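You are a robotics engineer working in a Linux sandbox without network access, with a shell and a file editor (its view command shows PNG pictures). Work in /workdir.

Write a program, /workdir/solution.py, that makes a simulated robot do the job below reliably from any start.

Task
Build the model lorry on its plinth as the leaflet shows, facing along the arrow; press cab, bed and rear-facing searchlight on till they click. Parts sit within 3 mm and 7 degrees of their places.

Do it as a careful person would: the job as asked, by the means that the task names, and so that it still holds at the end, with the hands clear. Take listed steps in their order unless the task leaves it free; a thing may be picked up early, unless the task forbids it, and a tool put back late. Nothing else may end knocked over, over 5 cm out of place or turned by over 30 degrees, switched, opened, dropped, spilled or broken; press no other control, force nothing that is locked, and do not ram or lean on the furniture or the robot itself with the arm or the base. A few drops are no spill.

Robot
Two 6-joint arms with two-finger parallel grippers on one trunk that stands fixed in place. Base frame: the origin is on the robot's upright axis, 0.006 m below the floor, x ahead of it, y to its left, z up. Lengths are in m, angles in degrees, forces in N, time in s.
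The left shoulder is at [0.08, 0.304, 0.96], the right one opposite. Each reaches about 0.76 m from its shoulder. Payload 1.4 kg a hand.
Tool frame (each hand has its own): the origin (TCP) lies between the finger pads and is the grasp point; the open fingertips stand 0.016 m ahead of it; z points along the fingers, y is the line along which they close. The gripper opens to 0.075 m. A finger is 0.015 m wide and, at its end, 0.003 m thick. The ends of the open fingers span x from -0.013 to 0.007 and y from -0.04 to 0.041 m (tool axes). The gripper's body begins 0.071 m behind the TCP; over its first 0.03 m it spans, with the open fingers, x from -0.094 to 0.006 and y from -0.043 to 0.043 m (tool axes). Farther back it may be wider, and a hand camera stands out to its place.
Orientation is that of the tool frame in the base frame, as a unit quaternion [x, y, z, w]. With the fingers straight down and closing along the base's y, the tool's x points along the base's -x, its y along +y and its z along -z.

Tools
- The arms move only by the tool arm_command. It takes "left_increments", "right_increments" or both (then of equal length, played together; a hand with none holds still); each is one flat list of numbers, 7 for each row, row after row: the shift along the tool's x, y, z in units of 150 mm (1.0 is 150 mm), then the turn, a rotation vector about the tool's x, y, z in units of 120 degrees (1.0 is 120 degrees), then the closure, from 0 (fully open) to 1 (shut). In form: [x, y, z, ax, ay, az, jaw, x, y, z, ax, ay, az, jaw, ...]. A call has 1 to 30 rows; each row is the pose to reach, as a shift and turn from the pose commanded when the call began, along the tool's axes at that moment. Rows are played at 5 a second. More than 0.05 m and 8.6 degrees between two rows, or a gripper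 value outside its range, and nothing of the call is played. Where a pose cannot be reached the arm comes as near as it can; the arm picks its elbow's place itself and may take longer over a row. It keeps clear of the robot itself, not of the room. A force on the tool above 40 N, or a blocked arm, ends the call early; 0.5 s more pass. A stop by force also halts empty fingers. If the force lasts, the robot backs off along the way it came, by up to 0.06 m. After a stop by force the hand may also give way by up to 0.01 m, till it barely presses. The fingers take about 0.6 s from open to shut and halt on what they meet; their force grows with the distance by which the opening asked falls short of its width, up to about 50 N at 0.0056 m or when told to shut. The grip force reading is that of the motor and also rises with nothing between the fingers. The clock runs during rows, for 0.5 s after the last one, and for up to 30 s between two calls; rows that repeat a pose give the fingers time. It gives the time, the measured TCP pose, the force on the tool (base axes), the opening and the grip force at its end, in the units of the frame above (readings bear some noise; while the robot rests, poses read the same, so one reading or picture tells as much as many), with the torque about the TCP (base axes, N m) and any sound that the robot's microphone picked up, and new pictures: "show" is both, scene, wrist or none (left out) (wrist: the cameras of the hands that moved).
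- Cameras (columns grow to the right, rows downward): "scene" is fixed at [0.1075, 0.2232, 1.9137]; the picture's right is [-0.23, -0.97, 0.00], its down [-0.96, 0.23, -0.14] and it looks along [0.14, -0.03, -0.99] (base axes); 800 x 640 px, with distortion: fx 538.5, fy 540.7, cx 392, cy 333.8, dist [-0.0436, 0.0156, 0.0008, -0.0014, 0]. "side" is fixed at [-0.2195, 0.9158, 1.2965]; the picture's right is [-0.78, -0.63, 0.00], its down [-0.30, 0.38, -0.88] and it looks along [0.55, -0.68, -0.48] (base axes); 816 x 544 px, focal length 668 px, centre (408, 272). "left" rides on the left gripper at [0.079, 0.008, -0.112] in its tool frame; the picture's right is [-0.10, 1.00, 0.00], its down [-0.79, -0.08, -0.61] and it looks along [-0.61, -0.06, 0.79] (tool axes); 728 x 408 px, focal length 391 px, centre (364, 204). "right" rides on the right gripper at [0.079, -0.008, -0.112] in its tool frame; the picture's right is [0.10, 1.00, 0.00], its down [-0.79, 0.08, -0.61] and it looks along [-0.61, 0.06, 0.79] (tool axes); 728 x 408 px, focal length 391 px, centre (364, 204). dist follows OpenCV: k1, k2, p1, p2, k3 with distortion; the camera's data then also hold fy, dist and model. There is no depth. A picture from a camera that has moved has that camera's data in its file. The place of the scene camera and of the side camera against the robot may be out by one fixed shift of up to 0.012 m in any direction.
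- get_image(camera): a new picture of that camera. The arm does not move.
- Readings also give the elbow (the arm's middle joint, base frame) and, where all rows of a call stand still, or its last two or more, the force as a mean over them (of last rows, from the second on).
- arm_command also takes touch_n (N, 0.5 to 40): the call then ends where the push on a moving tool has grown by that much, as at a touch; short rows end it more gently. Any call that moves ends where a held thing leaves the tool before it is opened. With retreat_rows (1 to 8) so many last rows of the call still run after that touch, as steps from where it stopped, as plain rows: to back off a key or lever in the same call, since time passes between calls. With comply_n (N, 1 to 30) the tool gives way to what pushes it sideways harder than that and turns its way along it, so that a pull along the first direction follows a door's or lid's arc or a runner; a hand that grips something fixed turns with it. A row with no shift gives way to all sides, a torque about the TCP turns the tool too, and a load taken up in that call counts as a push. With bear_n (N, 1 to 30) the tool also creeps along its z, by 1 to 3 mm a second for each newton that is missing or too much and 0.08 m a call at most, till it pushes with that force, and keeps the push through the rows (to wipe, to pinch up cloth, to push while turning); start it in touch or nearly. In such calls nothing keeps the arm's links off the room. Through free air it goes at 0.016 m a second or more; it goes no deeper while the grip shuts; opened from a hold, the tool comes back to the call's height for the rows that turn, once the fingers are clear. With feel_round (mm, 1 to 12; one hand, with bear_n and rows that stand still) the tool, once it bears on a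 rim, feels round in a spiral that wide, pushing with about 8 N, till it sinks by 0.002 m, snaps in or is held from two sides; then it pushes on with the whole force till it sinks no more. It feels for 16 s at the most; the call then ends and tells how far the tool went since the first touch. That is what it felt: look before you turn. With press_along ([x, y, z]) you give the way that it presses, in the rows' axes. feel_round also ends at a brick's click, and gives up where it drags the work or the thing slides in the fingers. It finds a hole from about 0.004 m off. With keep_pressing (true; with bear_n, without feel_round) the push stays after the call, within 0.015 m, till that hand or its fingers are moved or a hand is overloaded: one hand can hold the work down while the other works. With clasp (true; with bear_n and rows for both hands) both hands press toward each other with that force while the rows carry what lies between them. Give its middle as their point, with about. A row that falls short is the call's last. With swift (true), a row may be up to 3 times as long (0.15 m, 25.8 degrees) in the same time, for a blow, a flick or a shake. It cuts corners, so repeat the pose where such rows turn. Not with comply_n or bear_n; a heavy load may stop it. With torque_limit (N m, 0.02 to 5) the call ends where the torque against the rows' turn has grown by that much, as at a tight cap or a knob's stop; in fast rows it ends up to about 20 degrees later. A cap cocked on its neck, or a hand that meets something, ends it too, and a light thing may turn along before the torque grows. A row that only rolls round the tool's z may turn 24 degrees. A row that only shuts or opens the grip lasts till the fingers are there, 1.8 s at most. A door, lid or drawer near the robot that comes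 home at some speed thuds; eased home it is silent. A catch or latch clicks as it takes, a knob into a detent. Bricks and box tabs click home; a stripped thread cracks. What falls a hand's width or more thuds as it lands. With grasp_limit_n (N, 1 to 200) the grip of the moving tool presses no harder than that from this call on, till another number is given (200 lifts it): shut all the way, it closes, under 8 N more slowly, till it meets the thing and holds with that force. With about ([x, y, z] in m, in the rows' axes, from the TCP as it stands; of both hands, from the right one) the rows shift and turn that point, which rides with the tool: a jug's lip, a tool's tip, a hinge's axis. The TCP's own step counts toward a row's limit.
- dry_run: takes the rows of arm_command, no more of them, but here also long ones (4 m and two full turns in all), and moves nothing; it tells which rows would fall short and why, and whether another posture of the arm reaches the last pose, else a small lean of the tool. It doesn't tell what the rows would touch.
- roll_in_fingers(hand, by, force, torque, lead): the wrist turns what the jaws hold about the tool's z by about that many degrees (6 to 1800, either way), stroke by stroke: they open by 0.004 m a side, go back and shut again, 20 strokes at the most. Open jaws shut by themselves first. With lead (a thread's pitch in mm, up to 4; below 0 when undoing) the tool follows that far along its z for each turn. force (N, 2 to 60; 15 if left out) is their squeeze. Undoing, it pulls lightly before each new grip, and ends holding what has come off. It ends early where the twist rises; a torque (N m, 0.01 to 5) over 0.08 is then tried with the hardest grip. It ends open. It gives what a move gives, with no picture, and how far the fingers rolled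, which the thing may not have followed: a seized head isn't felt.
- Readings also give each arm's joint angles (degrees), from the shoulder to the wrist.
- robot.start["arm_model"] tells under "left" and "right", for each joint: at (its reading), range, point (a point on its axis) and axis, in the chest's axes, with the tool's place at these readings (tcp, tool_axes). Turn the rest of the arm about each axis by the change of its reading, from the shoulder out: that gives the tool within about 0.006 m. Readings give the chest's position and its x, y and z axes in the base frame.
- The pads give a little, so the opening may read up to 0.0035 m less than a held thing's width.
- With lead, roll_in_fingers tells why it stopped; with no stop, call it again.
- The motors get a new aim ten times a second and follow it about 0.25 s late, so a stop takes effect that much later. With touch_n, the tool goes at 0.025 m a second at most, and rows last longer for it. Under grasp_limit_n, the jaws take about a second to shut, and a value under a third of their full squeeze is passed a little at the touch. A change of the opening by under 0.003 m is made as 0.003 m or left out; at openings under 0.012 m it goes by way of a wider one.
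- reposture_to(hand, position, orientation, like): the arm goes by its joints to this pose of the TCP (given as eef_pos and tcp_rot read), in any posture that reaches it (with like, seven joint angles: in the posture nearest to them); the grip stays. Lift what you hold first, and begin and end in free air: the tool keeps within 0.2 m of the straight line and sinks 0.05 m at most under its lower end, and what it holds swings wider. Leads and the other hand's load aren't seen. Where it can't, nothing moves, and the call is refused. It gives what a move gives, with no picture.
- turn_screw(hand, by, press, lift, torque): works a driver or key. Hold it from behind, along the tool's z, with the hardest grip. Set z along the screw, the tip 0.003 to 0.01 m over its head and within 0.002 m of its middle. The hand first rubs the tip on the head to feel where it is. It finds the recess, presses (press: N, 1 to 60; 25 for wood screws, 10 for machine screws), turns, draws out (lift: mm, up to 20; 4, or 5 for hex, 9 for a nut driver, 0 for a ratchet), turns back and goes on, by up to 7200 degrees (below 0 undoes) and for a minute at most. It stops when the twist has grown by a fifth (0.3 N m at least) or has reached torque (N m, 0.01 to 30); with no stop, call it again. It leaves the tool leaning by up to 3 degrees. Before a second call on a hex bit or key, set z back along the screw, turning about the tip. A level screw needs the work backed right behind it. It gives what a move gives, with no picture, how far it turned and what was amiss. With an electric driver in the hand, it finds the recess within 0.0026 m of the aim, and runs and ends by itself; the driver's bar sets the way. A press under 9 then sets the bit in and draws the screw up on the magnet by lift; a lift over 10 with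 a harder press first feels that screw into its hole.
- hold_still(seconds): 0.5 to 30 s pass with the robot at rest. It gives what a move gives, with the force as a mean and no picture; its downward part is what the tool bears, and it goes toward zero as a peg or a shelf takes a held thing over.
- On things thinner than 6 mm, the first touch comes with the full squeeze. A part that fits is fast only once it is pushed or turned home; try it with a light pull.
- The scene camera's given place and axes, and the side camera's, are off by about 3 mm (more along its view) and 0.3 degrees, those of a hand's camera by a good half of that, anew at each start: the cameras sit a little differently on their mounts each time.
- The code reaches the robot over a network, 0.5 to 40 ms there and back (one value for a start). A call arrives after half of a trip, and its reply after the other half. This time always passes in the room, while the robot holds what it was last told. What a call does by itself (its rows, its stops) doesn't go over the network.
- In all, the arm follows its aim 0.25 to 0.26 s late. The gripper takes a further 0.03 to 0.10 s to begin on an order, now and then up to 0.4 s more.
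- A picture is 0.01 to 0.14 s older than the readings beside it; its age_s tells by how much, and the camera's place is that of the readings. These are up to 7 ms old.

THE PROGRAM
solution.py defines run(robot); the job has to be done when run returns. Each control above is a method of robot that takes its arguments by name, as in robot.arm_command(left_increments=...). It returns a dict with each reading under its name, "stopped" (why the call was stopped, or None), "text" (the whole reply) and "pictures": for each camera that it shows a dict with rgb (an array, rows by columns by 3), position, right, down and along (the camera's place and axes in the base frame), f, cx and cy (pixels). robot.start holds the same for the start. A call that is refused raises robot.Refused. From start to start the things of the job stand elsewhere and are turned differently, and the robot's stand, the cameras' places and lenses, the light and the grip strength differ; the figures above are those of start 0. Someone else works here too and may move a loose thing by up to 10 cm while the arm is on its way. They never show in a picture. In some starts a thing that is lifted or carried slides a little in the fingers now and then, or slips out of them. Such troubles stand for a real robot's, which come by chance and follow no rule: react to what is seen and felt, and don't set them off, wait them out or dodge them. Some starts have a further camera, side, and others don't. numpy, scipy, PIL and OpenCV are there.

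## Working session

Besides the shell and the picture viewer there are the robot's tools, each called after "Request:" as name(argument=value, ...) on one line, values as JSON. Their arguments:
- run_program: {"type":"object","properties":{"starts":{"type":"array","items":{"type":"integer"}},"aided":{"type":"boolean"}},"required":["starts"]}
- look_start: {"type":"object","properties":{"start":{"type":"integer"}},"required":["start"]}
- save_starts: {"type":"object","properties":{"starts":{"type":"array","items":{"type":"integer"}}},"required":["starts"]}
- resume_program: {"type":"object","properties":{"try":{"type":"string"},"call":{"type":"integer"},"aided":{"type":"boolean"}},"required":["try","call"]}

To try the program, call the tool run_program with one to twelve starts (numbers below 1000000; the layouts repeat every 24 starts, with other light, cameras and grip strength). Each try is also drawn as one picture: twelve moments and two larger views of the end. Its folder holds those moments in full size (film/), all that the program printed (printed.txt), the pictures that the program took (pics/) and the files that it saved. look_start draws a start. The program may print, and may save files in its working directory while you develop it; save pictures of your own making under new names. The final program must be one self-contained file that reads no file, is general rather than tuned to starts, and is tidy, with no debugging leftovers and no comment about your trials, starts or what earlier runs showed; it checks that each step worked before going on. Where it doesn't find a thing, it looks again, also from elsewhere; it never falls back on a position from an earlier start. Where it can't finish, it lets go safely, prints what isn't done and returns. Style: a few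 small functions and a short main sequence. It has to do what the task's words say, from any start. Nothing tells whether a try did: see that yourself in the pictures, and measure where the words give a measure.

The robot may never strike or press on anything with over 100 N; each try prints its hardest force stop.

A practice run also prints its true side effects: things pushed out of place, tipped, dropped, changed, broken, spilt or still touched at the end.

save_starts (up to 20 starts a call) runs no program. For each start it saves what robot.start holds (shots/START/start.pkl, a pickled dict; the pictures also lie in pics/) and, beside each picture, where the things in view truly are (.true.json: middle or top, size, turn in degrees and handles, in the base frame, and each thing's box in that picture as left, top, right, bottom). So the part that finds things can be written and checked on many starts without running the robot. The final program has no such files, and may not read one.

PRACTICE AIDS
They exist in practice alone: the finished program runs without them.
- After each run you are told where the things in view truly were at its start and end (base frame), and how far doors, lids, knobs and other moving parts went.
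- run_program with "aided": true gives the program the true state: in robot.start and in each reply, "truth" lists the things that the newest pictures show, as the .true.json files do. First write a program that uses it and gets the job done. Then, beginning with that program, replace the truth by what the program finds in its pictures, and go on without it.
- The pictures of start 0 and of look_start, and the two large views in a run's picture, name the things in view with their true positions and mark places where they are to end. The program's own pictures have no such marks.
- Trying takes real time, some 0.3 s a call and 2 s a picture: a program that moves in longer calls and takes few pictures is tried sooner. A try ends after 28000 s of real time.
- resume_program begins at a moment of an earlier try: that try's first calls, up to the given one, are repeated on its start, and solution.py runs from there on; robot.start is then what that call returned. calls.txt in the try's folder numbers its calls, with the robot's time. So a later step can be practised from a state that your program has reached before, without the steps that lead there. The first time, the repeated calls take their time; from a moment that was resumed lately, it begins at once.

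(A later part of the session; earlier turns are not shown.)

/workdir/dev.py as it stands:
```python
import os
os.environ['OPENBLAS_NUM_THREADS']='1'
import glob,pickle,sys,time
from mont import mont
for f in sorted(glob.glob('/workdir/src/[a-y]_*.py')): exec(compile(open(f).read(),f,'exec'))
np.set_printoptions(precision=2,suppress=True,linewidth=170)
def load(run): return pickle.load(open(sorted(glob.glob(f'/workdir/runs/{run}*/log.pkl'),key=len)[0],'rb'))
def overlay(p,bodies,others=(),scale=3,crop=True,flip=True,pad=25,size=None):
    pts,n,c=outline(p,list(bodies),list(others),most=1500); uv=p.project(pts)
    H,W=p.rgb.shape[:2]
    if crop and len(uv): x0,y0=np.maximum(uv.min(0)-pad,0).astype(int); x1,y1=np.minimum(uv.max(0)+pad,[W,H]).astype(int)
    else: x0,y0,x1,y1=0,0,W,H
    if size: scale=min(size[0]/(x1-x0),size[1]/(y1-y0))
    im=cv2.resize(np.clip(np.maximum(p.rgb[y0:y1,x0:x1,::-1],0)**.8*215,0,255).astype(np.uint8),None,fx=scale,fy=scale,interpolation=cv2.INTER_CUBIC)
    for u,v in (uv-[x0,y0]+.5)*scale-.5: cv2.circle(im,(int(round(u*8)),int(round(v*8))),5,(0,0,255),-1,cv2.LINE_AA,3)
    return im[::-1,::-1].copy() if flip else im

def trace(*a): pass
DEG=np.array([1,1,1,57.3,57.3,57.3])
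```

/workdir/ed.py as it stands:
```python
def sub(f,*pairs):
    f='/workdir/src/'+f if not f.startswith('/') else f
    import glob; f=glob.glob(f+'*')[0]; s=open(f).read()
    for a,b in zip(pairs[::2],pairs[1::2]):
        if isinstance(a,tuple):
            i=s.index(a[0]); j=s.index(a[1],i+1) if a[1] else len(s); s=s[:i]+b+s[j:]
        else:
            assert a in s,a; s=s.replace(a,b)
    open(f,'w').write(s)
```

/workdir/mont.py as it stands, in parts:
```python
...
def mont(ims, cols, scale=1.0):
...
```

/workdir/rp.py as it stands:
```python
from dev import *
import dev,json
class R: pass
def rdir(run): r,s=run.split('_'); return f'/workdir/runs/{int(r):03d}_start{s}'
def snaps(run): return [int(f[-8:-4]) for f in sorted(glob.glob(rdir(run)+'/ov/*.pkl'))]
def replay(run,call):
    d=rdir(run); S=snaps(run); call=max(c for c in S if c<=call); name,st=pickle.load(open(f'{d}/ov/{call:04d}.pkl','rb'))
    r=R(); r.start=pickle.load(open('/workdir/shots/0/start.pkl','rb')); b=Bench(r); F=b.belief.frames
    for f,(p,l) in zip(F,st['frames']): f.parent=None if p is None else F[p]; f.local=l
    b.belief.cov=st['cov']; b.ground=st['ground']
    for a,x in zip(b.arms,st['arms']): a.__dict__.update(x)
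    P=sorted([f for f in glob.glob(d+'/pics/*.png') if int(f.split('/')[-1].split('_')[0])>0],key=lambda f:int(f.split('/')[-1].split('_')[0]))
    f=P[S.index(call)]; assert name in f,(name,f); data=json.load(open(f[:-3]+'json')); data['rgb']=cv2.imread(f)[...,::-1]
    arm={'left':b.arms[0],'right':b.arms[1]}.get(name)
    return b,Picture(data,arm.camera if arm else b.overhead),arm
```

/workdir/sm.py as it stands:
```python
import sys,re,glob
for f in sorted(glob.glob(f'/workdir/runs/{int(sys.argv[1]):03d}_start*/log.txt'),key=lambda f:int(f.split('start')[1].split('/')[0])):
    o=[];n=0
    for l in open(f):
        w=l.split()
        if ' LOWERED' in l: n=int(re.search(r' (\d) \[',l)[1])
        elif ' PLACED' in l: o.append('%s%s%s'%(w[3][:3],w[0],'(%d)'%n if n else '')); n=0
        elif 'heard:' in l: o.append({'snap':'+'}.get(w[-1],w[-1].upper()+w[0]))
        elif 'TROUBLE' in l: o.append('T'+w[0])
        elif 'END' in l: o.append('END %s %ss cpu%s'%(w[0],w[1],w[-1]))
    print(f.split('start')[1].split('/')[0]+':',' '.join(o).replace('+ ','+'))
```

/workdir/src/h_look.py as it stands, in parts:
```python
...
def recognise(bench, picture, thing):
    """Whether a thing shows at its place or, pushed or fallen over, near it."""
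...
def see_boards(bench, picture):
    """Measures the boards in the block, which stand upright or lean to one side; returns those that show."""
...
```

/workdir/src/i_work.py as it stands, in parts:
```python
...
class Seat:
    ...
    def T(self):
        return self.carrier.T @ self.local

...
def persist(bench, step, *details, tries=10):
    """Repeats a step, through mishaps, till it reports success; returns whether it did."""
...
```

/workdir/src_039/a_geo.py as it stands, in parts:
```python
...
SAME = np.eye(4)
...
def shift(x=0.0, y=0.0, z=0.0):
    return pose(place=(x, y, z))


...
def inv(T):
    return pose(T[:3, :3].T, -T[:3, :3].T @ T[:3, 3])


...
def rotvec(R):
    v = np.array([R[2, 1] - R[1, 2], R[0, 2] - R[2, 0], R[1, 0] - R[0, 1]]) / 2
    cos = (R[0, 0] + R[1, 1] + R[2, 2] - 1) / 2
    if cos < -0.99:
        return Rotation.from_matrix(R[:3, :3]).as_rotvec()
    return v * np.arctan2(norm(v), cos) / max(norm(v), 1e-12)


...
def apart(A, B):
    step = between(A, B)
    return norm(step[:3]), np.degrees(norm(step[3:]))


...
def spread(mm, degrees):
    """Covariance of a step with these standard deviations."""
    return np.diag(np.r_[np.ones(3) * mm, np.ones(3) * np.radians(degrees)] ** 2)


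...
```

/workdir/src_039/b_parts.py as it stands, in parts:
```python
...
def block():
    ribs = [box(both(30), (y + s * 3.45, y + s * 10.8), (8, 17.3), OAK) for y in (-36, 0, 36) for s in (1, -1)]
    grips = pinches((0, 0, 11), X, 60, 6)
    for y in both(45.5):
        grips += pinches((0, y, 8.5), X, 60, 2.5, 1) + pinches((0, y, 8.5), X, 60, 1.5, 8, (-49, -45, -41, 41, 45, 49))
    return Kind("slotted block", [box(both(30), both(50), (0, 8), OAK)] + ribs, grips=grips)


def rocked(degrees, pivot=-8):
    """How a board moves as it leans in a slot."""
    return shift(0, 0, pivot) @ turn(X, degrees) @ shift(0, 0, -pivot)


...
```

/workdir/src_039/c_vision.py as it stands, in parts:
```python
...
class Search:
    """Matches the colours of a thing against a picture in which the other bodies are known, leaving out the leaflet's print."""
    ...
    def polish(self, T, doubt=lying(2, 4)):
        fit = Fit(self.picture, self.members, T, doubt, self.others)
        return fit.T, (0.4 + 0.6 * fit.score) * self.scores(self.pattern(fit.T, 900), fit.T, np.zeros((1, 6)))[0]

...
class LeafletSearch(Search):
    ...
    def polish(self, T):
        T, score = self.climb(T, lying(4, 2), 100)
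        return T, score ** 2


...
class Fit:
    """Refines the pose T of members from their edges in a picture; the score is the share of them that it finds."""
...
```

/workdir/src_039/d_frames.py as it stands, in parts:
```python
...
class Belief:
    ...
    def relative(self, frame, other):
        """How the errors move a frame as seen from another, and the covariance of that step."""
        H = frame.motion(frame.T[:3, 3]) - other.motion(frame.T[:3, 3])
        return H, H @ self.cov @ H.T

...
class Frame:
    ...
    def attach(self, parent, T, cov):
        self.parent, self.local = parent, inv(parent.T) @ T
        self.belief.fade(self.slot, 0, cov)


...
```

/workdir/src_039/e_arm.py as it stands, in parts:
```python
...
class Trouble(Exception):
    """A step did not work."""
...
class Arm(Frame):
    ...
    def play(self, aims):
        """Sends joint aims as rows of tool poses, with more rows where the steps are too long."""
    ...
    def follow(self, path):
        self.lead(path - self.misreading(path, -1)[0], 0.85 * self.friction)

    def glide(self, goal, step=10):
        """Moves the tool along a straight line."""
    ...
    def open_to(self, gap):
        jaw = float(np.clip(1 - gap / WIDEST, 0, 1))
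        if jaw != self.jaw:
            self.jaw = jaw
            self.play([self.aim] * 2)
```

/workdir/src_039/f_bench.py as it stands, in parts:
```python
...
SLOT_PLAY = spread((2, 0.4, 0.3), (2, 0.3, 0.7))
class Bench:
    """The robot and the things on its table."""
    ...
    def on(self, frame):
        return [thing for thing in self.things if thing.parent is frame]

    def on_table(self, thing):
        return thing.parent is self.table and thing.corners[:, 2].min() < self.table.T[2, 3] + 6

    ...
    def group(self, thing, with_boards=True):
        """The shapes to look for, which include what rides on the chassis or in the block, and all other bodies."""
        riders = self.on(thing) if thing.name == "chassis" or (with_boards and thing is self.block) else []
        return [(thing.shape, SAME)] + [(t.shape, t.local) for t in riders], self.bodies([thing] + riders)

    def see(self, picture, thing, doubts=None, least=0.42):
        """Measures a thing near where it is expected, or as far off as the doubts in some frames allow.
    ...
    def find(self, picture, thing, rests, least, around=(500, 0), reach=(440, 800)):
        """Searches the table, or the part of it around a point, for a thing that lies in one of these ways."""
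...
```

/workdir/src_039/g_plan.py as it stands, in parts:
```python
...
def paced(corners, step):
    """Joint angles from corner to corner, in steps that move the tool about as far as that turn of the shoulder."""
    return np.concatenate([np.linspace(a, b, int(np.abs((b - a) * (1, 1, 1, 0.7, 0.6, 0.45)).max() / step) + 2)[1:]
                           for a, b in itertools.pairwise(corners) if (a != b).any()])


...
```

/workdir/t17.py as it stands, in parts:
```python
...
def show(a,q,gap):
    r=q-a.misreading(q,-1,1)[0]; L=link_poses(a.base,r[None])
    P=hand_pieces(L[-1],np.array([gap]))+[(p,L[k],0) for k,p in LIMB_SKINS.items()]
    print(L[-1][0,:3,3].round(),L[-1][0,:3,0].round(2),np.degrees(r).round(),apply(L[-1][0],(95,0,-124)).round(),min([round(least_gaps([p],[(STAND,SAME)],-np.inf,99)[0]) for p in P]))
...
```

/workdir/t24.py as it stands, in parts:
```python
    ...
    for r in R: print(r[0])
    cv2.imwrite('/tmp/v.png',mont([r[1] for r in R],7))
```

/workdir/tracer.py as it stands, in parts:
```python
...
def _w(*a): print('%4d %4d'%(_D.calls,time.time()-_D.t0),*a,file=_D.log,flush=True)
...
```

```bash
cd /workdir && cat > /tmp/x.py <<'E'
from ed import sub
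sub('h_','''                return arm.follow(paced(joints, 0.025))
''','''                with contextlib.suppress(Barred):
                    arm.follow(paced(joints, 0.025))
                return
''')
E
python3 - < /tmp/x.py; grep -n "def board" -A12 src/b_parts.py; grep -n "^class Kind" -A16 src/b_parts.py; cat > t33.py <<'E'
from rp import *
o=[]
for run,c in [('39_3',c) for c in (592,624,633,642,702,705,740,787)]:
    b,p,arm=replay(run,c); recognise(b,p,b.block); see_boards(b,p); r=[]
    bd=b.on(b.block)[0]; 
    for bd in b.on(b.block):
        s0=Search(p,*b.group(bd)).polish(bd.T,SLOT_PLAY/4)[1]; T0=bd.T; kept=(bd.parent,bd.local); bd.astray=True; out=[]
        Bench.find.__globals__['trace']=lambda k,*a: out.append(a) if k=='find' else None
        b.find(p,bd,bd.kind.rests,9,bd.centre,30); bd.astray=False
        r.append('%.2f/%.2f %s'%(s0,out[0][3],np.round(apart(T0,out[0][2]))))
        if bd is b.on(b.block)[0]: o.append(overlay(p,[(bd.shape,out[0][2])],size=(360,300),pad=50))
    print(c,r)
cv2.imwrite('/tmp/v.png',mont(o,4))
E
timeout 500 python3 t33.py
```

```text
131:def board(name, length):
132-    grips = pinches((0, 0, 6), Y, 5, 6, leans=range(-60, 61, 10))[::2] + pinches((length / 2 - 12, 0, 0), Z, 28, 1, 1)
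133-    grips += pinches((length / 2 - 12, 0, 0), Z, 28, -0.7, 2, [s * lean for s in (1, -1) for lean in (66, 74, 106, 114)])
134-    grips += pinches((0, 0, 9), X, length, 4, 3, range(-60, 61, 10))[::2] if length < WIDEST else []
135-    half = tenon(both(length / 2), both(2.5), (0, 14), 1.5, GREEN).points
136-    return Kind(name, [Solid([*half, *-half], GREEN)], (Y, Z), [*HALF_TURN, turn(X, 180), turn(Y, 180)], grips)
137-
138-
139-def searchlight():
140-    drum = shift(0, 0, 38.3) @ turn(Y, -50.5)
141-    solids = [rounded(both(12.05), both(12.05), (0, 12.3), 1.8, GREY), box(both(4.7), both(21), (12.3, 15.5), GREY),
142-              lathe([(16.6, -8.7), (16.6, 13.3)], GREY, drum), lathe([(17.15, 12.8), (17.15, 13.8)], BRASS, drum),
143-              lathe([(15.15, 13.3), (15.15, 13.85)], CREAM, drum), box(both(5.1), both(5.1), (-0.1, 0), IRON)]
19:class Kind:
20-    """A shape, the ways it can lie or lean on something, the poses that look the same, and the ways to grip it."""
21-
22-    def __init__(self, name, solids, ups=(Z,), twins=(SAME,), grips=()):
23-        self.name, self.shape, self.twins = name, Shape(solids), np.array(twins)
24-        self.rests = [self.resting(np.array(up) / norm(up)) for up in ups]
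25-        self.tilts = [self.resting((turn(Z, 137.5 * k) @ turn(X, np.degrees(np.arccos(1 - (k + 0.5) / 40))))[:3, 2]) for k in range(80)]
26-        self.grips = grips
27-
28-    def resting(self, up):
29-        axis = np.cross(up, Z) if abs(up[2]) < 1 else X
30-        T = turn(axis / norm(axis), np.degrees(np.arccos(up[2])))
31-        x, y, _ = apply(T, self.shape.hull.centre)
32-        return shift(-x, -y, -apply(T, self.shape.hull.points)[:, 2].min()) @ T
33-
34-
35-class Grip:
592 ['0.47/0.47 [1. 1.]', '0.44/0.43 [  0. 179.]', '0.43/0.30 [ 12. 180.]']
624 ['0.05/0.44 [17. 91.]', '0.13/0.34 [22. 78.]', '0.44/0.33 [11.  3.]']
633 ['0.16/0.42 [ 15. 107.]', '0.15/0.13 [ 36. 178.]', '0.47/0.34 [11.  3.]']
642 ['0.06/0.36 [14. 79.]', '0.37/0.32 [  2. 179.]', '0.42/0.38 [  7. 178.]']
702 ['0.22/0.33 [ 15. 102.]', '0.34/0.36 [  0. 180.]', '0.25/0.29 [  1. 180.]']
705 ['0.26/0.38 [ 10. 110.]', '0.20/0.22 [1. 2.]', '0.38/0.38 [0. 0.]']
740 ['0.25/0.42 [ 10. 180.]', '0.18/0.21 [11. 89.]', '0.40/0.40 [0. 1.]']
787 ['0.29/0.44 [  9. 110.]', '0.17/0.21 [2. 2.]', '0.40/0.38 [  0. 180.]']
```

View /tmp/v.png

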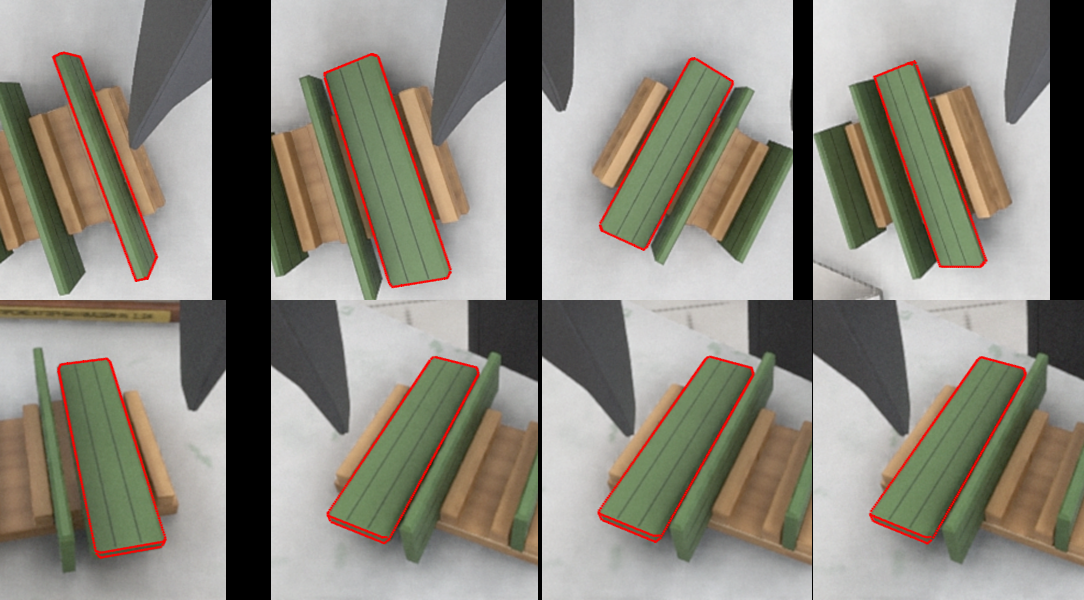

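```bash
cd /workdir && cat > /tmp/x.py <<'E'
from ed import sub
sub('h_',('def see_boards','def inspect'),'''def see_boards(bench, picture):
    """Measures the boards in the block, which stand, lean or after a mishap may lie flat; returns those that show."""
    boards = bench.on(bench.block)
    for board_ in boards:
        board_.attach(bench.block, bench.block.T @ bench.slots[board_], SLOT_PLAY)
        (members, others), cov = bench.group(board_), bench.belief.relative(board_, picture.frame)[1]
        lean = max((0, -11, 11), key=lambda lean: Fit(picture, members, board_.T @ rocked(lean), cov, others).score)
        board_.local = board_.local @ rocked(lean)
        board_.astray |= any(arm.mishaps for arm in bench.arms)
    standing = {board_: Search(picture, *bench.group(board_)).polish(board_.T)[1] for board_ in boards if board_.astray}
    for board_ in sorted(standing, key=standing.get):
        fallen = bench.find(picture, board_, board_.kind.rests[:1], max(standing[board_] + 0.08, 0.28), board_.centre, 50)
        if fallen and not bench.on_table(board_):
            board_.attach(bench.block, board_.T, spread(2, 3))
    return [board_ for board_ in boards if bench.see(picture, board_)]


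''')
sub('g_','''        choices += [(thing.T @ rocked(rock), abs(rock) / 2) for rock in np.arange(-12, 13, 4) - np.degrees(rotvec(thing.local)[0])]''',
'''        choices += [(thing.T @ rocked(rock), abs(rock) / 2) for rock in np.arange(-12, 13, 4) - np.degrees(rotvec(thing.local)[0])]''',
'    if thing.parent is bench.block:\n        choices','    if thing.parent is bench.block and thing.local[2, 2] > 0.9:\n        choices')
sub('i_','''            persist(bench, make_handy, bench.block, boards, tries=7)
''','''            persist(bench, make_handy, bench.block, boards, tries=7)
            if abs(seat.part.T[2, 2]) < 0.9:
                seat.part, boards[1].part = boards[1].part, seat.part
''','''    """Mounts the parts in their order, as far as that works; the boards' block ends where it stood."""''',
'''    """Mounts the parts in their order, as far as that works.

    Of the two side boards, a standing one goes before a fallen one. Their block ends where it stood.
    """''')
E
python3 - < /tmp/x.py; cat exp_drop.py; cat > t33.py <<'E'
from rp import *
for run,c in [('39_3',c) for c in (592,624,633,642,702,705,740,787,802,812,829,843,856,897,928)]:
    b,p,arm=replay(run,c); recognise(b,p,b.block); arm.mishaps=[SAME]; s=see_boards(b,p)
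    print(c,[(bd in s, bd.parent is b.block, round(bd.T[2,2],2), (inv(b.block.T)@bd.T)[:3,3].round()) for bd in b.slots])
E
timeout 500 python3 t33.py | sed 's/np.float64//g; s/array//g'
```

```text
import random as _random
class DROP: names=None; armed=None; rnd=None
_insert=insert
def insert(bench,arm,seat,end):
    if DROP.names is None:
        DROP.rnd=_random.Random(int(bench.overhead.local[0,3]*10)); T=bench.things
        DROP.names=DROP.rnd.sample([t for t in T[3:-4] if t is not bench.block],3)+DROP.rnd.sample(T[-4:],2)
        _w('WILL DROP',[t.name for t in DROP.names])
    if seat.part in DROP.names: DROP.names.remove(seat.part); DROP.armed=arm
    return _insert(bench,arm,seat,end)
_play=Arm.play
def _p(self,aims):
    if DROP.armed is not self: return _play(self,aims)
    DROP.armed=None
    n=len(aims); k=int(n*DROP.rnd.uniform(.15,.8))
    if n<12: return _play(self,aims)
    k=max(k,5); _play(self,aims[:k-3]); rows=[self.aim,*aims[k-3:k+2]]
    tools = link_poses(self.base, np.array(rows))[-1]
    steps = [np.r_[T[:3, 3] / 150, np.degrees(rotvec(T)) / 120, self.jaw if i<2 else max(0,1-(self.gap+12)/75)] for i,T in enumerate(inv(tools[0]) @ tools[1:])]
    reply=self.robot.arm_command(**{self.side+'_increments':np.ravel(steps).tolist()}); self.aim=self.reading(reply) if reply['stopped'] else rows[-1]; self.note(reply)
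    _w('DROPPED at row',k,'of',n)
    self.jaw=0.5; self.open_to(75); self.open_to(0)
    raise Trouble('the held thing left the tool')
Arm.play=_p
592 [(True, True, (1.0), ([  0., -36.,  23.])), (True, True, (1.0), ([-0.,  1., 22.])), (True, True, (1.0), ([-0., 36., 22.]))]
624 [(True, True, (-0.03), ([ -1., -23.,  20.])), (True, True, (0.98), ([-1., -2., 22.])), (True, True, (1.0), ([-1., 36., 22.]))]
633 [(True, True, (0.02), ([ -1., -23.,  19.])), (True, True, (0.98), ([-1., -2., 22.])), (True, True, (1.0), ([-1., 36., 22.]))]
642 [(True, True, (0.02), ([ -0., -23.,  21.])), (True, True, (0.98), ([-0., -2., 22.])), (True, True, (1.0), ([-1., 36., 22.]))]
702 [(True, True, (0.97), ([  2., -34.,  22.])), (True, True, (1.0), ([-1., -1., 22.])), (True, True, (-0.01), ([-18., -23.,  20.]))]
705 [(True, True, (-0.02), ([ -0., -23.,  20.])), (True, True, (1.0), ([-0., -0., 22.])), (True, True, (1.0), ([-3., 36., 22.]))]
740 [(True, True, (0.03), ([  0., -23.,  20.])), (True, True, (1.0), ([-0., -0., 22.])), (True, True, (1.0), ([-3., 36., 22.]))]
787 [(True, True, (0.01), ([  0., -24.,  20.])), (False, True, (1.0), ([-0.,  0., 22.])), (True, True, (1.0), ([-3., 36., 22.]))]
802 [(True, True, (0.01), ([ -0., -24.,  21.])), (True, True, (1.0), ([-0., -0., 23.])), (True, True, (1.0), ([-2., 37., 22.]))]
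812 [(True, True, (0.01), ([ -0., -24.,  20.])), (True, True, (1.0), ([-0., -0., 22.])), (True, True, (1.0), ([-2., 36., 22.]))]
829 [(True, True, (-0.0), ([  0., -24.,  20.])), (True, True, (1.0), ([ 0., -0., 22.])), (True, True, (1.0), ([-3., 36., 22.]))]
843 [(True, True, (-0.02), ([ -0., -24.,  20.])), (True, True, (0.99), ([ 0.,  1., 22.])), (True, True, (1.0), ([-2., 36., 22.]))]
856 [(True, True, (0.07), ([ -0., -24.,  20.])), (True, True, (0.99), ([-0.,  1., 22.])), (True, True, (1.0), ([-2., 36., 22.]))]
897 [(True, True, (0.98), ([  0., -29.,  21.])), (True, True, (0.99), ([ 0.,  1., 22.])), (True, True, (-0.03), ([ 17., -22.,  20.]))]
928 [(True, True, (-0.14), ([  1., -27.,  19.])), (True, True, (0.99), ([ 0.,  1., 22.])), (True, True, (0.98), ([-1., 38., 22.]))]
```

```bash
cd /workdir && sed -i 's/max(standing\[board_\] + 0.08, 0.28), board_.centre, 50)/max(standing[board_] + 0.08, 0.28), board_.centre, 24)/' src/h_look.py && timeout 500 python3 t33.py | sed 's/np.float64//g; s/array//g; s/True/T/g' | cut -c1-130
cat > exp_block.py <<'E'
import random as _random
class DROP: n=0; slid=None
_low=carry_low
def carry_low(bench,arm,goal):
    DROP.n+=1
    if DROP.n>1: return _low(bench,arm,goal)
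    arm.glide(shift(-50,0,70)@arm.T); _w('DROPPED block')
    arm.jaw=0.0
    try: arm.play([arm.aim]*4)
    except Trouble: pass
    arm.open_to(0); raise Trouble('the held thing left the tool')
E
python3 build.py exp_block.py
```

```text
592 [(T, T, (1.0), ([  0., -36.,  23.])), (T, T, (1.0), ([-0.,  1., 22.])), (T, T, (1.0), ([-0., 36., 22.]))]
624 [(T, T, (-0.02), ([ -1., -23.,  20.])), (T, T, (0.98), ([-1., -2., 22.])), (T, T, (1.0), ([-1., 36., 22.]))]
633 [(T, T, (-0.02), ([ -0., -23.,  20.])), (T, T, (0.98), ([-1., -2., 22.])), (T, T, (1.0), ([-1., 36., 22.]))]
642 [(False, T, (0.01), ([ -0., -23.,  21.])), (T, T, (0.98), ([-0., -2., 22.])), (T, T, (1.0), ([-1., 36., 22.]))]
702 [(T, T, (-0.01), ([ -1., -22.,  20.])), (T, T, (1.0), ([-0.,  0., 22.])), (T, T, (0.99), ([-2., 37., 22.]))]
705 [(T, T, (0.01), ([ -1., -23.,  19.])), (T, T, (1.0), ([-0., -0., 22.])), (T, T, (1.0), ([-3., 36., 22.]))]
740 [(T, T, (0.0), ([  0., -23.,  20.])), (T, T, (1.0), ([-0., -0., 22.])), (T, T, (1.0), ([-3., 36., 22.]))]
787 [(T, T, (0.01), ([  0., -24.,  20.])), (False, T, (1.0), ([-0., -0., 22.])), (T, T, (1.0), ([-3., 36., 22.]))]
802 [(T, T, (-0.0), ([ -0., -24.,  21.])), (T, T, (1.0), ([-0., -0., 23.])), (T, T, (1.0), ([-2., 37., 22.]))]
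812 [(T, T, (0.0), ([ -0., -23.,  20.])), (T, T, (1.0), ([-0., -0., 22.])), (T, T, (1.0), ([-2., 36., 22.]))]
829 [(T, T, (-0.0), ([ -0., -24.,  19.])), (T, T, (1.0), ([ 0., -0., 22.])), (T, T, (1.0), ([-3., 36., 22.]))]
843 [(T, T, (0.02), ([ -0., -24.,  20.])), (T, T, (0.99), ([ 0.,  1., 22.])), (T, T, (1.0), ([-2., 36., 22.]))]
856 [(T, T, (0.06), ([ -0., -24.,  20.])), (T, T, (0.99), ([-0.,  1., 22.])), (T, T, (1.0), ([-2., 36., 22.]))]
897 [(T, T, (-0.01), ([  0., -25.,  21.])), (T, T, (0.99), ([ 0.,  1., 22.])), (T, T, (0.98), ([-2., 38., 22.]))]
928 [(T, T, (0.13), ([  1., -27.,  20.])), (T, T, (0.99), ([ 0.,  1., 22.])), (T, T, (0.98), ([-1., 38., 22.]))]
2307 lines
```

Request:
run_program(starts=[3,27,1046,133,634,600006,14,51])

```text
start 3: the program ran to its end; ended at 1878 s after 1651 calls; force stops 0; side effects: none; picture: runs/040_start3/film.png
truly, at the start (base frame, m): wheel axle middle [0.319, 0.488, 0.761], turned 99.0 degrees; wheel axle middle [0.605, 0.239, 0.761], turned -158.0 degrees; wheel axle middle [0.508, 0.607, 0.761], turned -90.0 degrees; lorry chassis middle [0.322, 0.323, 0.757], turned 86.0 degrees; model radiator middle [0.466, -0.178, 0.76], turned -79.0 degrees; lorry bonnet middle [0.364, 0.138, 0.758], turned -122.0 degrees; spare wheel middle [0.499, 0.489, 0.747], turned 117.0 degrees; side board middle [0.63, -0.063, 0.762], turned -66.0 degrees; side board middle [0.663, -0.048, 0.762], turned -66.0 degrees; tail board middle [0.696, -0.033, 0.762], turned -66.0 degrees; lorry cab middle [0.391, -0.299, 0.763], turned -85.0 degrees; lorry bed middle [0.322, -0.126, 0.765], turned 92.0 degrees; searchlight middle [0.656, -0.225, 0.757], turned -21.0 degrees
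truly, at the end (base frame, m): wheel axle middle [0.495, 0.07, 0.775], turned 95.0 degrees; wheel axle middle [0.481, 0.233, 0.775], turned -85.0 degrees; wheel axle middle [0.491, 0.118, 0.775], turned -85.0 degrees; lorry chassis middle [0.486, 0.162, 0.786], turned -85.0 degrees; model radiator middle [0.478, 0.264, 0.815], turned -85.0 degrees; lorry bonnet middle [0.48, 0.231, 0.813], turned -85.0 degrees; spare wheel middle [0.493, 0.078, 0.818], turned 72.0 degrees; side board middle [0.532, 0.103, 0.825], turned 95.0 degrees; side board middle [0.452, 0.095, 0.825], turned -85.0 degrees; tail board middle [0.497, 0.044, 0.825], turned 5.0 degrees; lorry cab middle [0.484, 0.185, 0.828], turned -85.0 degrees; lorry bed middle [0.492, 0.097, 0.82], turned -85.0 degrees; searchlight middle [0.49, 0.119, 0.857], turned -85.0 degrees
Setback: the held thing left the tool
Setback: no hand gets at the slotted block
The lorry is built.

start 27: the program ran to its end; ended at 1894 s after 1783 calls; force stops 0; side effects: none; picture: runs/040_start27/film.png
truly, at the start (base frame, m): wheel axle middle [0.381, 0.343, 0.768], turned 99.0 degrees; wheel axle middle [0.668, 0.094, 0.768], turned -158.0 degrees; wheel axle middle [0.57, 0.462, 0.768], turned -90.0 degrees; lorry chassis middle [0.385, 0.178, 0.765], turned 86.0 degrees; model radiator middle [0.529, -0.324, 0.767], turned -79.0 degrees; lorry bonnet middle [0.426, -0.007, 0.765], turned -122.0 degrees; spare wheel middle [0.562, 0.344, 0.754], turned 117.0 degrees; side board middle [0.693, -0.208, 0.769], turned -66.0 degrees; side board middle [0.726, -0.193, 0.769], turned -66.0 degrees; tail board middle [0.759, -0.179, 0.769], turned -66.0 degrees; lorry cab middle [0.454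, -0.444, 0.771], turned -85.0 degrees; lorry bed middle [0.384, -0.271, 0.772], turned 92.0 degrees; searchlight middle [0.718, -0.37, 0.765], turned -21.0 degrees
truly, at the end (base frame, m): wheel axle middle [0.557, -0.076, 0.782], turned 95.0 degrees; wheel axle middle [0.543, 0.087, 0.782], turned -85.0 degrees; wheel axle middle [0.553, -0.028, 0.783], turned -85.0 degrees; lorry chassis middle [0.549, 0.016, 0.794], turned -85.0 degrees; model radiator middle [0.54, 0.118, 0.822], turned -85.0 degrees; lorry bonnet middle [0.543, 0.085, 0.82], turned -85.0 degrees; spare wheel middle [0.556, -0.067, 0.826], turned 60.0 degrees; side board middle [0.594, -0.043, 0.833], turned 95.0 degrees; side board middle [0.515, -0.049, 0.833], turned 95.0 degrees; tail board middle [0.559, -0.103, 0.833], turned -175.0 degrees; lorry cab middle [0.547, 0.04, 0.835], turned -85.0 degrees; lorry bed middle [0.555, -0.049, 0.828], turned -85.0 degrees; searchlight middle [0.553, -0.028, 0.865], turned -85.0 degrees
Setback: the held thing left the tool
The lorry is built.

start 1046: the program ran to its end; ended at 1868 s after 1699 calls; force stops 0; side effects: none; picture: runs/040_start1046/film.png
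truly, at the start (base frame, m): wheel axle middle [0.526, 0.6, 0.77], turned -67.0 degrees; wheel axle middle [0.467, 0.426, 0.77], turned -177.0 degrees; wheel axle middle [0.307, 0.643, 0.77], turned -27.0 degrees; lorry chassis middle [0.341, 0.364, 0.766], turned -92.0 degrees; model radiator middle [0.491, -0.344, 0.769], turned 157.0 degrees; lorry bonnet middle [0.661, -0.214, 0.767], turned -2.0 degrees; spare wheel middle [0.561, -0.016, 0.756], turned -51.0 degrees; side board middle [0.548, -0.113, 0.771], turned -101.0 degrees; side board middle [0.583, -0.12, 0.771], turned -101.0 degrees; tail board middle [0.619, -0.127, 0.771], turned -101.0 degrees; lorry cab middle [0.373, -0.184, 0.773], turned 83.0 degrees; lorry bed middle [0.371, 0.129, 0.774], turned 175.0 degrees; searchlight middle [0.364, -0.077, 0.767], turned 74.0 degrees; slotted block middle [0.583, -0.12, 0.757], turned -101.0 degrees
truly, at the end (base frame, m): wheel axle middle [0.518, 0.107, 0.784], turned -81.0 degrees; wheel axle middle [0.493, 0.269, 0.784], turned 99.0 degrees; wheel axle middle [0.511, 0.155, 0.784], turned -81.0 degrees; lorry chassis middle [0.504, 0.198, 0.795], turned -81.0 degrees; model radiator middle [0.488, 0.299, 0.824], turned -81.0 degrees; lorry bonnet middle [0.493, 0.266, 0.822], turned 99.0 degrees; spare wheel middle [0.517, 0.115, 0.827], turned -65.0 degrees; side board middle [0.553, 0.143, 0.834], turned -81.0 degrees; side board middle [0.475, 0.129, 0.834], turned -81.0 degrees; tail board middle [0.523, 0.08, 0.834], turned -171.0 degrees; lorry cab middle [0.5, 0.221, 0.837], turned -80.0 degrees; lorry bed middle [0.514, 0.133, 0.829], turned -81.0 degrees; searchlight middle [0.511, 0.155, 0.866], turned -81.0 degrees
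Setback: the held thing left the tool
The lorry is built.

start 133: the program ran to its end; ended at 2086 s after 1840 calls; force stops 0; side effects: none; picture: runs/040_start133/film.png
truly, at the start (base frame, m): wheel axle middle [0.649, 0.213, 0.768], turned 22.0 degrees; wheel axle middle [0.588, 0.469, 0.768], turned -170.0 degrees; wheel axle middle [0.47, 0.427, 0.768], turned 148.0 degrees; lorry chassis middle [0.353, 0.392, 0.765], turned -83.0 degrees; model radiator middle [0.641, 0.015, 0.767], turned -32.0 degrees; lorry bonnet middle [0.388, 0.124, 0.765], turned -141.0 degrees; spare wheel middle [0.392, 0.227, 0.754], turned 50.0 degrees; side board middle [0.511, -0.208, 0.769], turned -87.0 degrees; side board middle [0.547, -0.206, 0.769], turned -87.0 degrees; tail board middle [0.583, -0.204, 0.769], turned -87.0 degrees; lorry cab middle [0.743, -0.242, 0.771], turned 83.0 degrees; lorry bed middle [0.424, -0.064, 0.772], turned 19.0 degrees; searchlight middle [0.495, -0.337, 0.765], turned -155.0 degrees; slotted block middle [0.547, -0.206, 0.756], turned -87.0 degrees
truly, at the end (base frame, m): wheel axle middle [0.533, 0.196, 0.782], turned 93.0 degrees; wheel axle middle [0.539, 0.079, 0.783], turned 93.0 degrees; wheel axle middle [0.542, 0.032, 0.782], turned 93.0 degrees; lorry chassis middle [0.536, 0.124, 0.794], turned -87.0 degrees; model radiator middle [0.53, 0.226, 0.822], turned -86.0 degrees; lorry bonnet middle [0.532, 0.193, 0.82], turned -87.0 degrees; spare wheel middle [0.541, 0.04, 0.826], turned -49.0 degrees; side board middle [0.5, 0.059, 0.833], turned -87.0 degrees; side board middle [0.58, 0.063, 0.833], turned -87.0 degrees; tail board middle [0.543, 0.004, 0.833], turned 3.0 degrees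; lorry cab middle [0.535, 0.147, 0.835], turned -87.0 degrees; lorry bed middle [0.54, 0.058, 0.828], turned -87.0 degrees; searchlight middle [0.538, 0.079, 0.865], turned -87.0 degrees
Setback: the radiator is not where it was
Setback: no way to bring the cab to its place
Setback: the cab is not where it was
Setback: the held thing left the tool
The lorry is built.

start 634: the program ran to its end; ended at 1761 s after 1571 calls; force stops 0; side effects: none; picture: runs/040_start634/film.png
truly, at the start (base frame, m): wheel axle middle [0.466, 0.401, 0.763], turned 25.0 degrees; wheel axle middle [0.329, 0.168, 0.763], turned -84.0 degrees; wheel axle middle [0.363, 0.601, 0.763], turned 3.0 degrees; lorry chassis middle [0.231, 0.4, 0.76], turned -82.0 degrees; model radiator middle [0.444, -0.199, 0.762], turned -77.0 degrees; lorry bonnet middle [0.375, 0.087, 0.76], turned 86.0 degrees; spare wheel middle [0.238, 0.118, 0.749], turned -53.0 degrees; side board middle [0.559, -0.129, 0.764], turned -69.0 degrees; side board middle [0.593, -0.116, 0.764], turned -69.0 degrees; tail board middle [0.626, -0.103, 0.764], turned -69.0 degrees; lorry cab middle [0.448, -0.093, 0.766], turned 18.0 degrees; lorry bed middle [0.313, -0.091, 0.767], turned 132.0 degrees; searchlight middle [0.476, -0.279, 0.76], turned -147.0 degrees
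truly, at the end (base frame, m): wheel axle middle [0.471, 0.082, 0.777], turned 99.0 degrees; wheel axle middle [0.444, 0.244, 0.777], turned -81.0 degrees; wheel axle middle [0.463, 0.13, 0.777], turned -81.0 degrees; lorry chassis middle [0.456, 0.174, 0.789], turned -80.0 degrees; model radiator middle [0.439, 0.275, 0.817], turned -81.0 degrees; lorry bonnet middle [0.445, 0.242, 0.815], turned 99.0 degrees; spare wheel middle [0.47, 0.091, 0.821], turned 80.0 degrees; side board middle [0.428, 0.105, 0.828], turned -81.0 degrees; side board middle [0.506, 0.118, 0.828], turned -81.0 degrees; tail board middle [0.476, 0.056, 0.828], turned 10.0 degrees; lorry cab middle [0.453, 0.197, 0.831], turned -81.0 degrees; lorry bed middle [0.467, 0.109, 0.823], turned -81.0 degrees; searchlight middle [0.464, 0.131, 0.859], turned -80.0 degrees
Setback: the held thing left the tool
The lorry is built.

start 600006: the program ran to its end; ended at 1463 s after 1330 calls; force stops 0; side effects: none; picture: runs/040_start600006/film.png
truly, at the start (base frame, m): wheel axle middle [0.425, 0.297, 0.756], turned -167.0 degrees; wheel axle middle [0.526, 0.339, 0.756], turned -178.0 degrees; wheel axle middle [0.503, 0.553, 0.756], turned 25.0 degrees; lorry chassis middle [0.258, 0.356, 0.752], turned -84.0 degrees; model radiator middle [0.455, -0.369, 0.755], turned 50.0 degrees; lorry bonnet middle [0.374, -0.393, 0.753], turned -178.0 degrees; spare wheel middle [0.337, 0.044, 0.742], turned 66.0 degrees; side board middle [0.607, -0.167, 0.757], turned -86.0 degrees; side board middle [0.643, -0.165, 0.757], turned -86.0 degrees; tail board middle [0.679, -0.162, 0.757], turned -86.0 degrees; lorry cab middle [0.429, -0.253, 0.759], turned 99.0 degrees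; lorry bed middle [0.304, -0.267, 0.76], turned 31.0 degrees; searchlight middle [0.571, -0.273, 0.753], turned 13.0 degrees
truly, at the end (base frame, m): wheel axle middle [0.438, 0.128, 0.77], turned 95.0 degrees; wheel axle middle [0.452, -0.035, 0.77], turned 95.0 degrees; wheel axle middle [0.448, 0.012, 0.77], turned -85.0 degrees; lorry chassis middle [0.444, 0.056, 0.782], turned -85.0 degrees; model radiator middle [0.436, 0.158, 0.81], turned -86.0 degrees; lorry bonnet middle [0.438, 0.125, 0.808], turned -85.0 degrees; spare wheel middle [0.45, -0.027, 0.814], turned 73.0 degrees; side board middle [0.489, -0.004, 0.82], turned -86.0 degrees; side board middle [0.409, -0.01, 0.82], turned 94.0 degrees; tail board middle [0.612, -0.164, 0.757], turned -83.0 degrees; lorry cab middle [0.442, 0.08, 0.823], turned -86.0 degrees; lorry bed middle [0.449, -0.009, 0.815], turned -86.0 degrees; searchlight middle [0.571, -0.273, 0.753], turned 13.0 degrees; slotted block middle [0.578, -0.168, 0.743], turned -83.0 degrees; leaflet middle [0.719, 0.158, 0.868], turned -76.0 degrees; paint bottle middle [0.845, -0.418, 0.806], turned -85.0 degrees
Setback: the axle is not where it was
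Setback: the held thing left the tool
Setback: the tail board is not where it was
Setback: the right arm would not get there
Setback: the right arm would not get there
Setback: the right arm would not get there
Setback: the right arm would not get there
Setback: the right arm would not get there
Setback: the right arm would not get there
Setback: the right arm would not get there
Setback: the right arm would not get there
Setback: the right arm would not get there
Setback: the right arm would not get there
Setback: the right arm would not get there
Setback: the right arm would not get there
Setback: the right arm would not get there
Setback: the right arm would not get there
Setback: the right arm would not get there
Setback: the right arm would not get there
Setback: the right arm would not get there
Setback: the right arm would not get there
Setback: the right arm would not get there
Not done: putting the slotted block back
Setback: the right arm would not get there
Setback: the right arm would not get there
Setback: the right arm would not get there
Setback: the right arm would not get there
Setback: the right arm would not get there
Setback: the right arm would not get there
Setback: the right arm would not get there
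Not done: tail board, searchlight

start 14: the program ran to its end; ended at 1612 s after 1484 calls; force stops 0; side effects: none; picture: runs/040_start14/film.png
truly, at the start (base frame, m): wheel axle middle [0.476, 0.592, 0.76], turned -67.0 degrees; wheel axle middle [0.418, 0.419, 0.76], turned -177.0 degrees; wheel axle middle [0.257, 0.635, 0.76], turned -27.0 degrees; lorry chassis middle [0.292, 0.357, 0.757], turned -92.0 degrees; model radiator middle [0.441, -0.351, 0.759], turned 157.0 degrees; lorry bonnet middle [0.612, -0.221, 0.757], turned -2.0 degrees; spare wheel middle [0.512, -0.023, 0.746], turned -51.0 degrees; side board middle [0.498, -0.121, 0.761], turned -101.0 degrees; side board middle [0.534, -0.128, 0.761], turned -101.0 degrees; tail board middle [0.569, -0.134, 0.761], turned -101.0 degrees; lorry cab middle [0.323, -0.192, 0.763], turned 83.0 degrees; lorry bed middle [0.322, 0.121, 0.764], turned 175.0 degrees; searchlight middle [0.314, -0.085, 0.757], turned 74.0 degrees; slotted block middle [0.534, -0.128, 0.748], turned -101.0 degrees; leaflet middle [0.676, 0.265, 0.872], turned -98.0 degrees
truly, at the end (base frame, m): wheel axle middle [0.468, 0.099, 0.774], turned -81.0 degrees; wheel axle middle [0.444, 0.261, 0.774], turned 99.0 degrees; wheel axle middle [0.461, 0.146, 0.774], turned -81.0 degrees; lorry chassis middle [0.454, 0.189, 0.786], turned -81.0 degrees; model radiator middle [0.438, 0.29, 0.814], turned -81.0 degrees; lorry bonnet middle [0.443, 0.257, 0.812], turned 99.0 degrees; spare wheel middle [0.466, 0.106, 0.817], turned -62.0 degrees; side board middle [0.503, 0.133, 0.824], turned -82.0 degrees; side board middle [0.424, 0.12, 0.824], turned -81.0 degrees; tail board middle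 [0.471, 0.071, 0.824], turned -171.0 degrees; lorry cab middle [0.451, 0.212, 0.827], turned -81.0 degrees; lorry bed middle [0.464, 0.124, 0.819], turned -81.0 degrees; searchlight middle [0.461, 0.145, 0.856], turned -82.0 degrees
The lorry is built.

start 51: the program ran to its end; ended at 1626 s after 1567 calls; force stops 0; side effects: none; picture: runs/040_start51/film.png
truly, at the start (base frame, m): wheel axle middle [0.319, 0.488, 0.759], turned 99.0 degrees; wheel axle middle [0.605, 0.239, 0.759], turned -158.0 degrees; wheel axle middle [0.508, 0.607, 0.759], turned -90.0 degrees; lorry chassis middle [0.322, 0.323, 0.755], turned 86.0 degrees; model radiator middle [0.466, -0.178, 0.758], turned -79.0 degrees; lorry bonnet middle [0.364, 0.138, 0.756], turned -122.0 degrees; spare wheel middle [0.499, 0.489, 0.745], turned 117.0 degrees; side board middle [0.63, -0.062, 0.76], turned -66.0 degrees; side board middle [0.663, -0.048, 0.76], turned -66.0 degrees; tail board middle [0.696, -0.033, 0.76], turned -66.0 degrees; lorry cab middle [0.391, -0.299, 0.761], turned -85.0 degrees; lorry bed middle [0.322, -0.126, 0.763], turned 92.0 degrees; searchlight middle [0.656, -0.225, 0.755], turned -21.0 degrees
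truly, at the end (base frame, m): wheel axle middle [0.495, 0.068, 0.773], turned 95.0 degrees; wheel axle middle [0.481, 0.232, 0.773], turned -85.0 degrees; wheel axle middle [0.491, 0.116, 0.773], turned -85.0 degrees; lorry chassis middle [0.487, 0.159, 0.785], turned -85.0 degrees; model radiator middle [0.478, 0.261, 0.813], turned -85.0 degrees; lorry bonnet middle [0.481, 0.228, 0.811], turned -85.0 degrees; spare wheel middle [0.493, 0.075, 0.816], turned 72.0 degrees; side board middle [0.531, 0.1, 0.823], turned 95.0 degrees; side board middle [0.452, 0.093, 0.823], turned -85.0 degrees; tail board middle [0.503, -0.012, 0.743], turned 14.0 degrees; lorry cab middle [0.485, 0.183, 0.826], turned -86.0 degrees; lorry bed middle [0.492, 0.094, 0.818], turned -85.0 degrees; searchlight middle [0.656, -0.225, 0.755], turned -21.0 degrees
Setback: the right arm was stopped: stopped in row 6 (right hand): the held thing left the tool; the commanded pose is now the measured one
Setback: the left arm would not get there
Setback: the left arm would not get there
Setback: the left arm would not get there
Setback: the left arm would not get there
Setback: the left arm would not get there
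Setback: the left arm would not get there
Setback: the left arm would not get there
Setback: the left arm would not get there
Setback: the left arm would not get there
Setback: the left arm would not get there
Setback: the left arm would not get there
Setback: the left arm would not get there
Setback: the left arm would not get there
Setback: the left arm would not get there
Setback: the left arm would not get there
Setback: the left arm would not get there
Setback: the left arm would not get there
Setback: the left arm would not get there
Setback: the left arm would not get there
Setback: the left arm would not get there
Not done: putting the slotted block back
Setback: the left arm would not get there
Setback: the left arm would not get there
Setback: the left arm would not get there
Not done: tail board, searchlight
```

```bash
cd /workdir && python3 sm.py 40 | cut -c1-260; for s in 600006 51; do echo == $s; grep -v "settle\| see " runs/040_start$s/log.txt | grep -B14 -A8 -m1 "!! dry" | cut -c1-290; done
```

```text
3: axl86 axl139 axl196 cha243 bon294 rad347 +cab411 +bed507 spa569 T596 T610 sid708 sid762 tai826 +sea916 END 977 2780s cpu523
14: axl91 axl140 axl189 cha247 bon330 rad419 +cab484 +bed548 spa597 sid660 sid713 tai761 +sea861 END 883 1574s cpu115
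27: axl88 axl144 axl191 cha282 bon334 rad430 +cab508 +bed585 spa653 T681 sid800 sid857 tai911 +sea975 END 1046 2917s cpu586
51: axl99 axl142 axl188 cha238 bon284 rad340 +cab454(1) +bed556 spa606 T632 sid752 sid814 T882 T882 T882 T882 T882 T882 T882 T882 T882 T882 T882 T882 T882 T882 T882 T882 T882 T882 T882 T882 T882 T882 T882 END 905 2618s cpu506
133: axl113 axl159 axl208 cha268 bon310 T330 rad388 T400 T508 +cab610 +bed677 spa734 T767 sid858 sid910 tai964 +sea1024 END 1081 2924s cpu658
634: axl86 axl139 axl185 cha235 bon280 rad333 +cab439 +bed507 spa556 T587 sid689 sid744 tai797 +sea864 END 930 2471s cpu397
1046: axl93 axl141 axl193 cha245 bon324 rad412 +cab513 +bed569 spa620 T648 sid726 sid780 tai856(1) +sea953 END 1006 2257s cpu265
600006: T55 axl96 axl141 axl189 cha237 bon287 rad380 +cab444 +bed521 spa587 T614 sid679 sid733 T759 T763 T765 T767 T767 T767 T767 T767 T767 T767 T767 T767 T767 T767 T767 T767 T767 T767 T767 T767 T767 T767 T767 T767 T767 T767 T767 END 767 1784s cpu216
== 600006
 705 1656 gripped 4.0 5 [-1.1  2.8  4.8  0.8  0.3 -0.2]
 723 1699 hover [ 0.2 -1.1 20.7 -0.5 -0.7  0.1]
 724 1701 sunk [-1.   0.3 12.8  0.3 -0.1  0.1]
 725 1706 bore [-0.7  2.  -0.6  0.4  0.1 -0.1]
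 726 1708 doubted
 727 1709 LOWERED side board 0 [-1.  -0.3 -0.3  2.5  0.  -0.2]
 732 1715 doubted
 733 1717 PLACED side board [[True, True], [True, True]] lorry [-1.4  1.3 -0. ] [-0.6  0.3  0.5  0.5 -0.1  0.1]
 745 1738   find r slotted block 0.49 0.32 0.31 [ 588.5 -167.8  734.6] [-0. -0.  1.]
 745 1739 doubted
 745 1740   find r tail board 0.35 0.33 [ 633.6 -150.4  753.5] [ 0.  1. -0.]
 745 1746 PLAN tail board 17.9 [('r', 5, 0)]
 759 1766 doubted
 759 1766 TROUBLE the tail board is not where it was
 763 1771   !! dry right hand would fall short: row 1 (row 1: the arm can't take that pose from this posture; short by 0.016 m and 1.0 degrees; another posture of the arm reaches the last pose)
 763 1771 TROUBLE the right arm would not get there
 763 1771   !! dry right hand would fall short: row 1 (row 1: the arm can't take that pose from this posture; short by 0.025 m and 1.0 degrees; another posture of the arm reaches the last pose)
 763 1771   !! dry right hand would fall short: row 1 (row 1: the arm can't take that pose from this posture; short by 0.032 m and 2.0 degrees; another posture of the arm reaches the last pose)
 764 1772   !! right hand out of reach, approached as far as the arm can: row 1 (row 1: the arm can't take that pose from this posture; short by 0.015 m and 2.0 degrees)
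 764 1772   !! dry right hand would fall short: row 12, 13, 14, 15, 16, 17, 18, 19 (row 12: the arm can't take that pose from this posture; short by 0.008 m and 1.0 degrees; no clear posture reaches the last pose from h
 764 1772   !! dry right hand would fall short: row 1, 2, 3, 4, 5, 6, 7, 8, 9, 10, 11, 12, 13, 14, 15, 16, 17, 18, 19, 20, 21, 22, 23, 24, 25, 26, 27, 28, 29, 30 (row 1: the arm can't take that pose from this posture; s
 765 1774   !! dry right hand would fall short: row 1, 2, 3, 4, 5, 6, 7, 8, 9, 10, 11, 12, 13, 14, 15, 16, 17, 18, 19, 20, 21, 22, 23, 24, 25, 26, 27, 28, 29, 30 (row 1: the arm can't take that pose from this posture; s
 765 1774   !! dry right hand would fall short: row 1, 2, 3, 4, 5, 6, 7, 8, 9, 10, 11, 12, 13, 14, 15, 16, 17, 18, 19, 20, 21, 22, 23, 24, 25, 26, 27, 28, 29, 30 (row 1: the arm can't take that pose from this posture; s
== 51
 765 2410 doubted
 765 2412 PLAN side board 4.6 [('l', 5, 0)]
 774 2421 gripped 4.0 5 [-0.6  0.   0.3  0.1 -0.  -0.1]
 804 2469 hover [-1.5 -1.4 20.5  0.6 -0.7 -0. ]
 805 2471 sunk [ 0.1  0.6 11.1  1.6 -1.5 -0. ]
 806 2478 bore [-0.6 -0.2  0.2 -0.3  0.3 -0.1]
 808 2480 LOWERED side board 0 [-0.5  0.2  0.  -0.3  0.2 -0. ]
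 814 2488 PLACED side board [[True, True], [True, True]] lorry [-2.1  1.8 -0. ] [-0.6  0.2  0.2  0.3  0.2 -0. ]
 827 2506   find l slotted block 0.50 0.39 0.15 [319.8 146.  738. ] [-0.  0.  1.]
 827 2507   find l tail board 0.10 0.10 [320.3 181.5 748. ] [-0.  1. -0.]
 827 2509 PLAN tail board 9.6 [('l', 5, 10)]
 840 2520 gripped 4.0 5 [-1.  -0.4  0.3 -0.7  0.1 -0.2]
 864 2566 doubted
 871 2575 doubted
 882 2588   !! dry left hand would fall short: row 1 (row 1: the arm can't take that pose from this posture; short by 0.007 m and 1.0 degrees; another posture of the arm reaches the last pose)
 882 2588 TROUBLE the left arm would not get there
 882 2588   !! dry left hand would fall short: row 1, 2 (row 1: the arm can't take that pose from this posture; short by 0.004 m and 0.0 degrees; no clear posture reaches the last pose from here; it does with the tool t
 882 2588 TROUBLE the left arm would not get there
 882 2589   !! dry left hand would fall short: row 1, 2 (row 1: the arm can't take that pose from this posture; short by 0.004 m and 0.0 degrees; no clear posture reaches the last pose from here; it does with the tool t
 882 2589 TROUBLE the left arm would not get there
 882 2589   !! dry left hand would fall short: row 1, 2 (row 1: the arm can't take that pose from this posture; short by 0.004 m and 0.0 degrees; no clear posture reaches the last pose from here; it does with the tool t
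 882 2589 TROUBLE the left arm would not get there
 882 2589   !! dry left hand would fall short: row 1, 2 (row 1: the arm can't take that pose from this posture; short by 0.004 m and 0.0 degrees; no clear posture reaches the last pose from here; it does with the tool t
```

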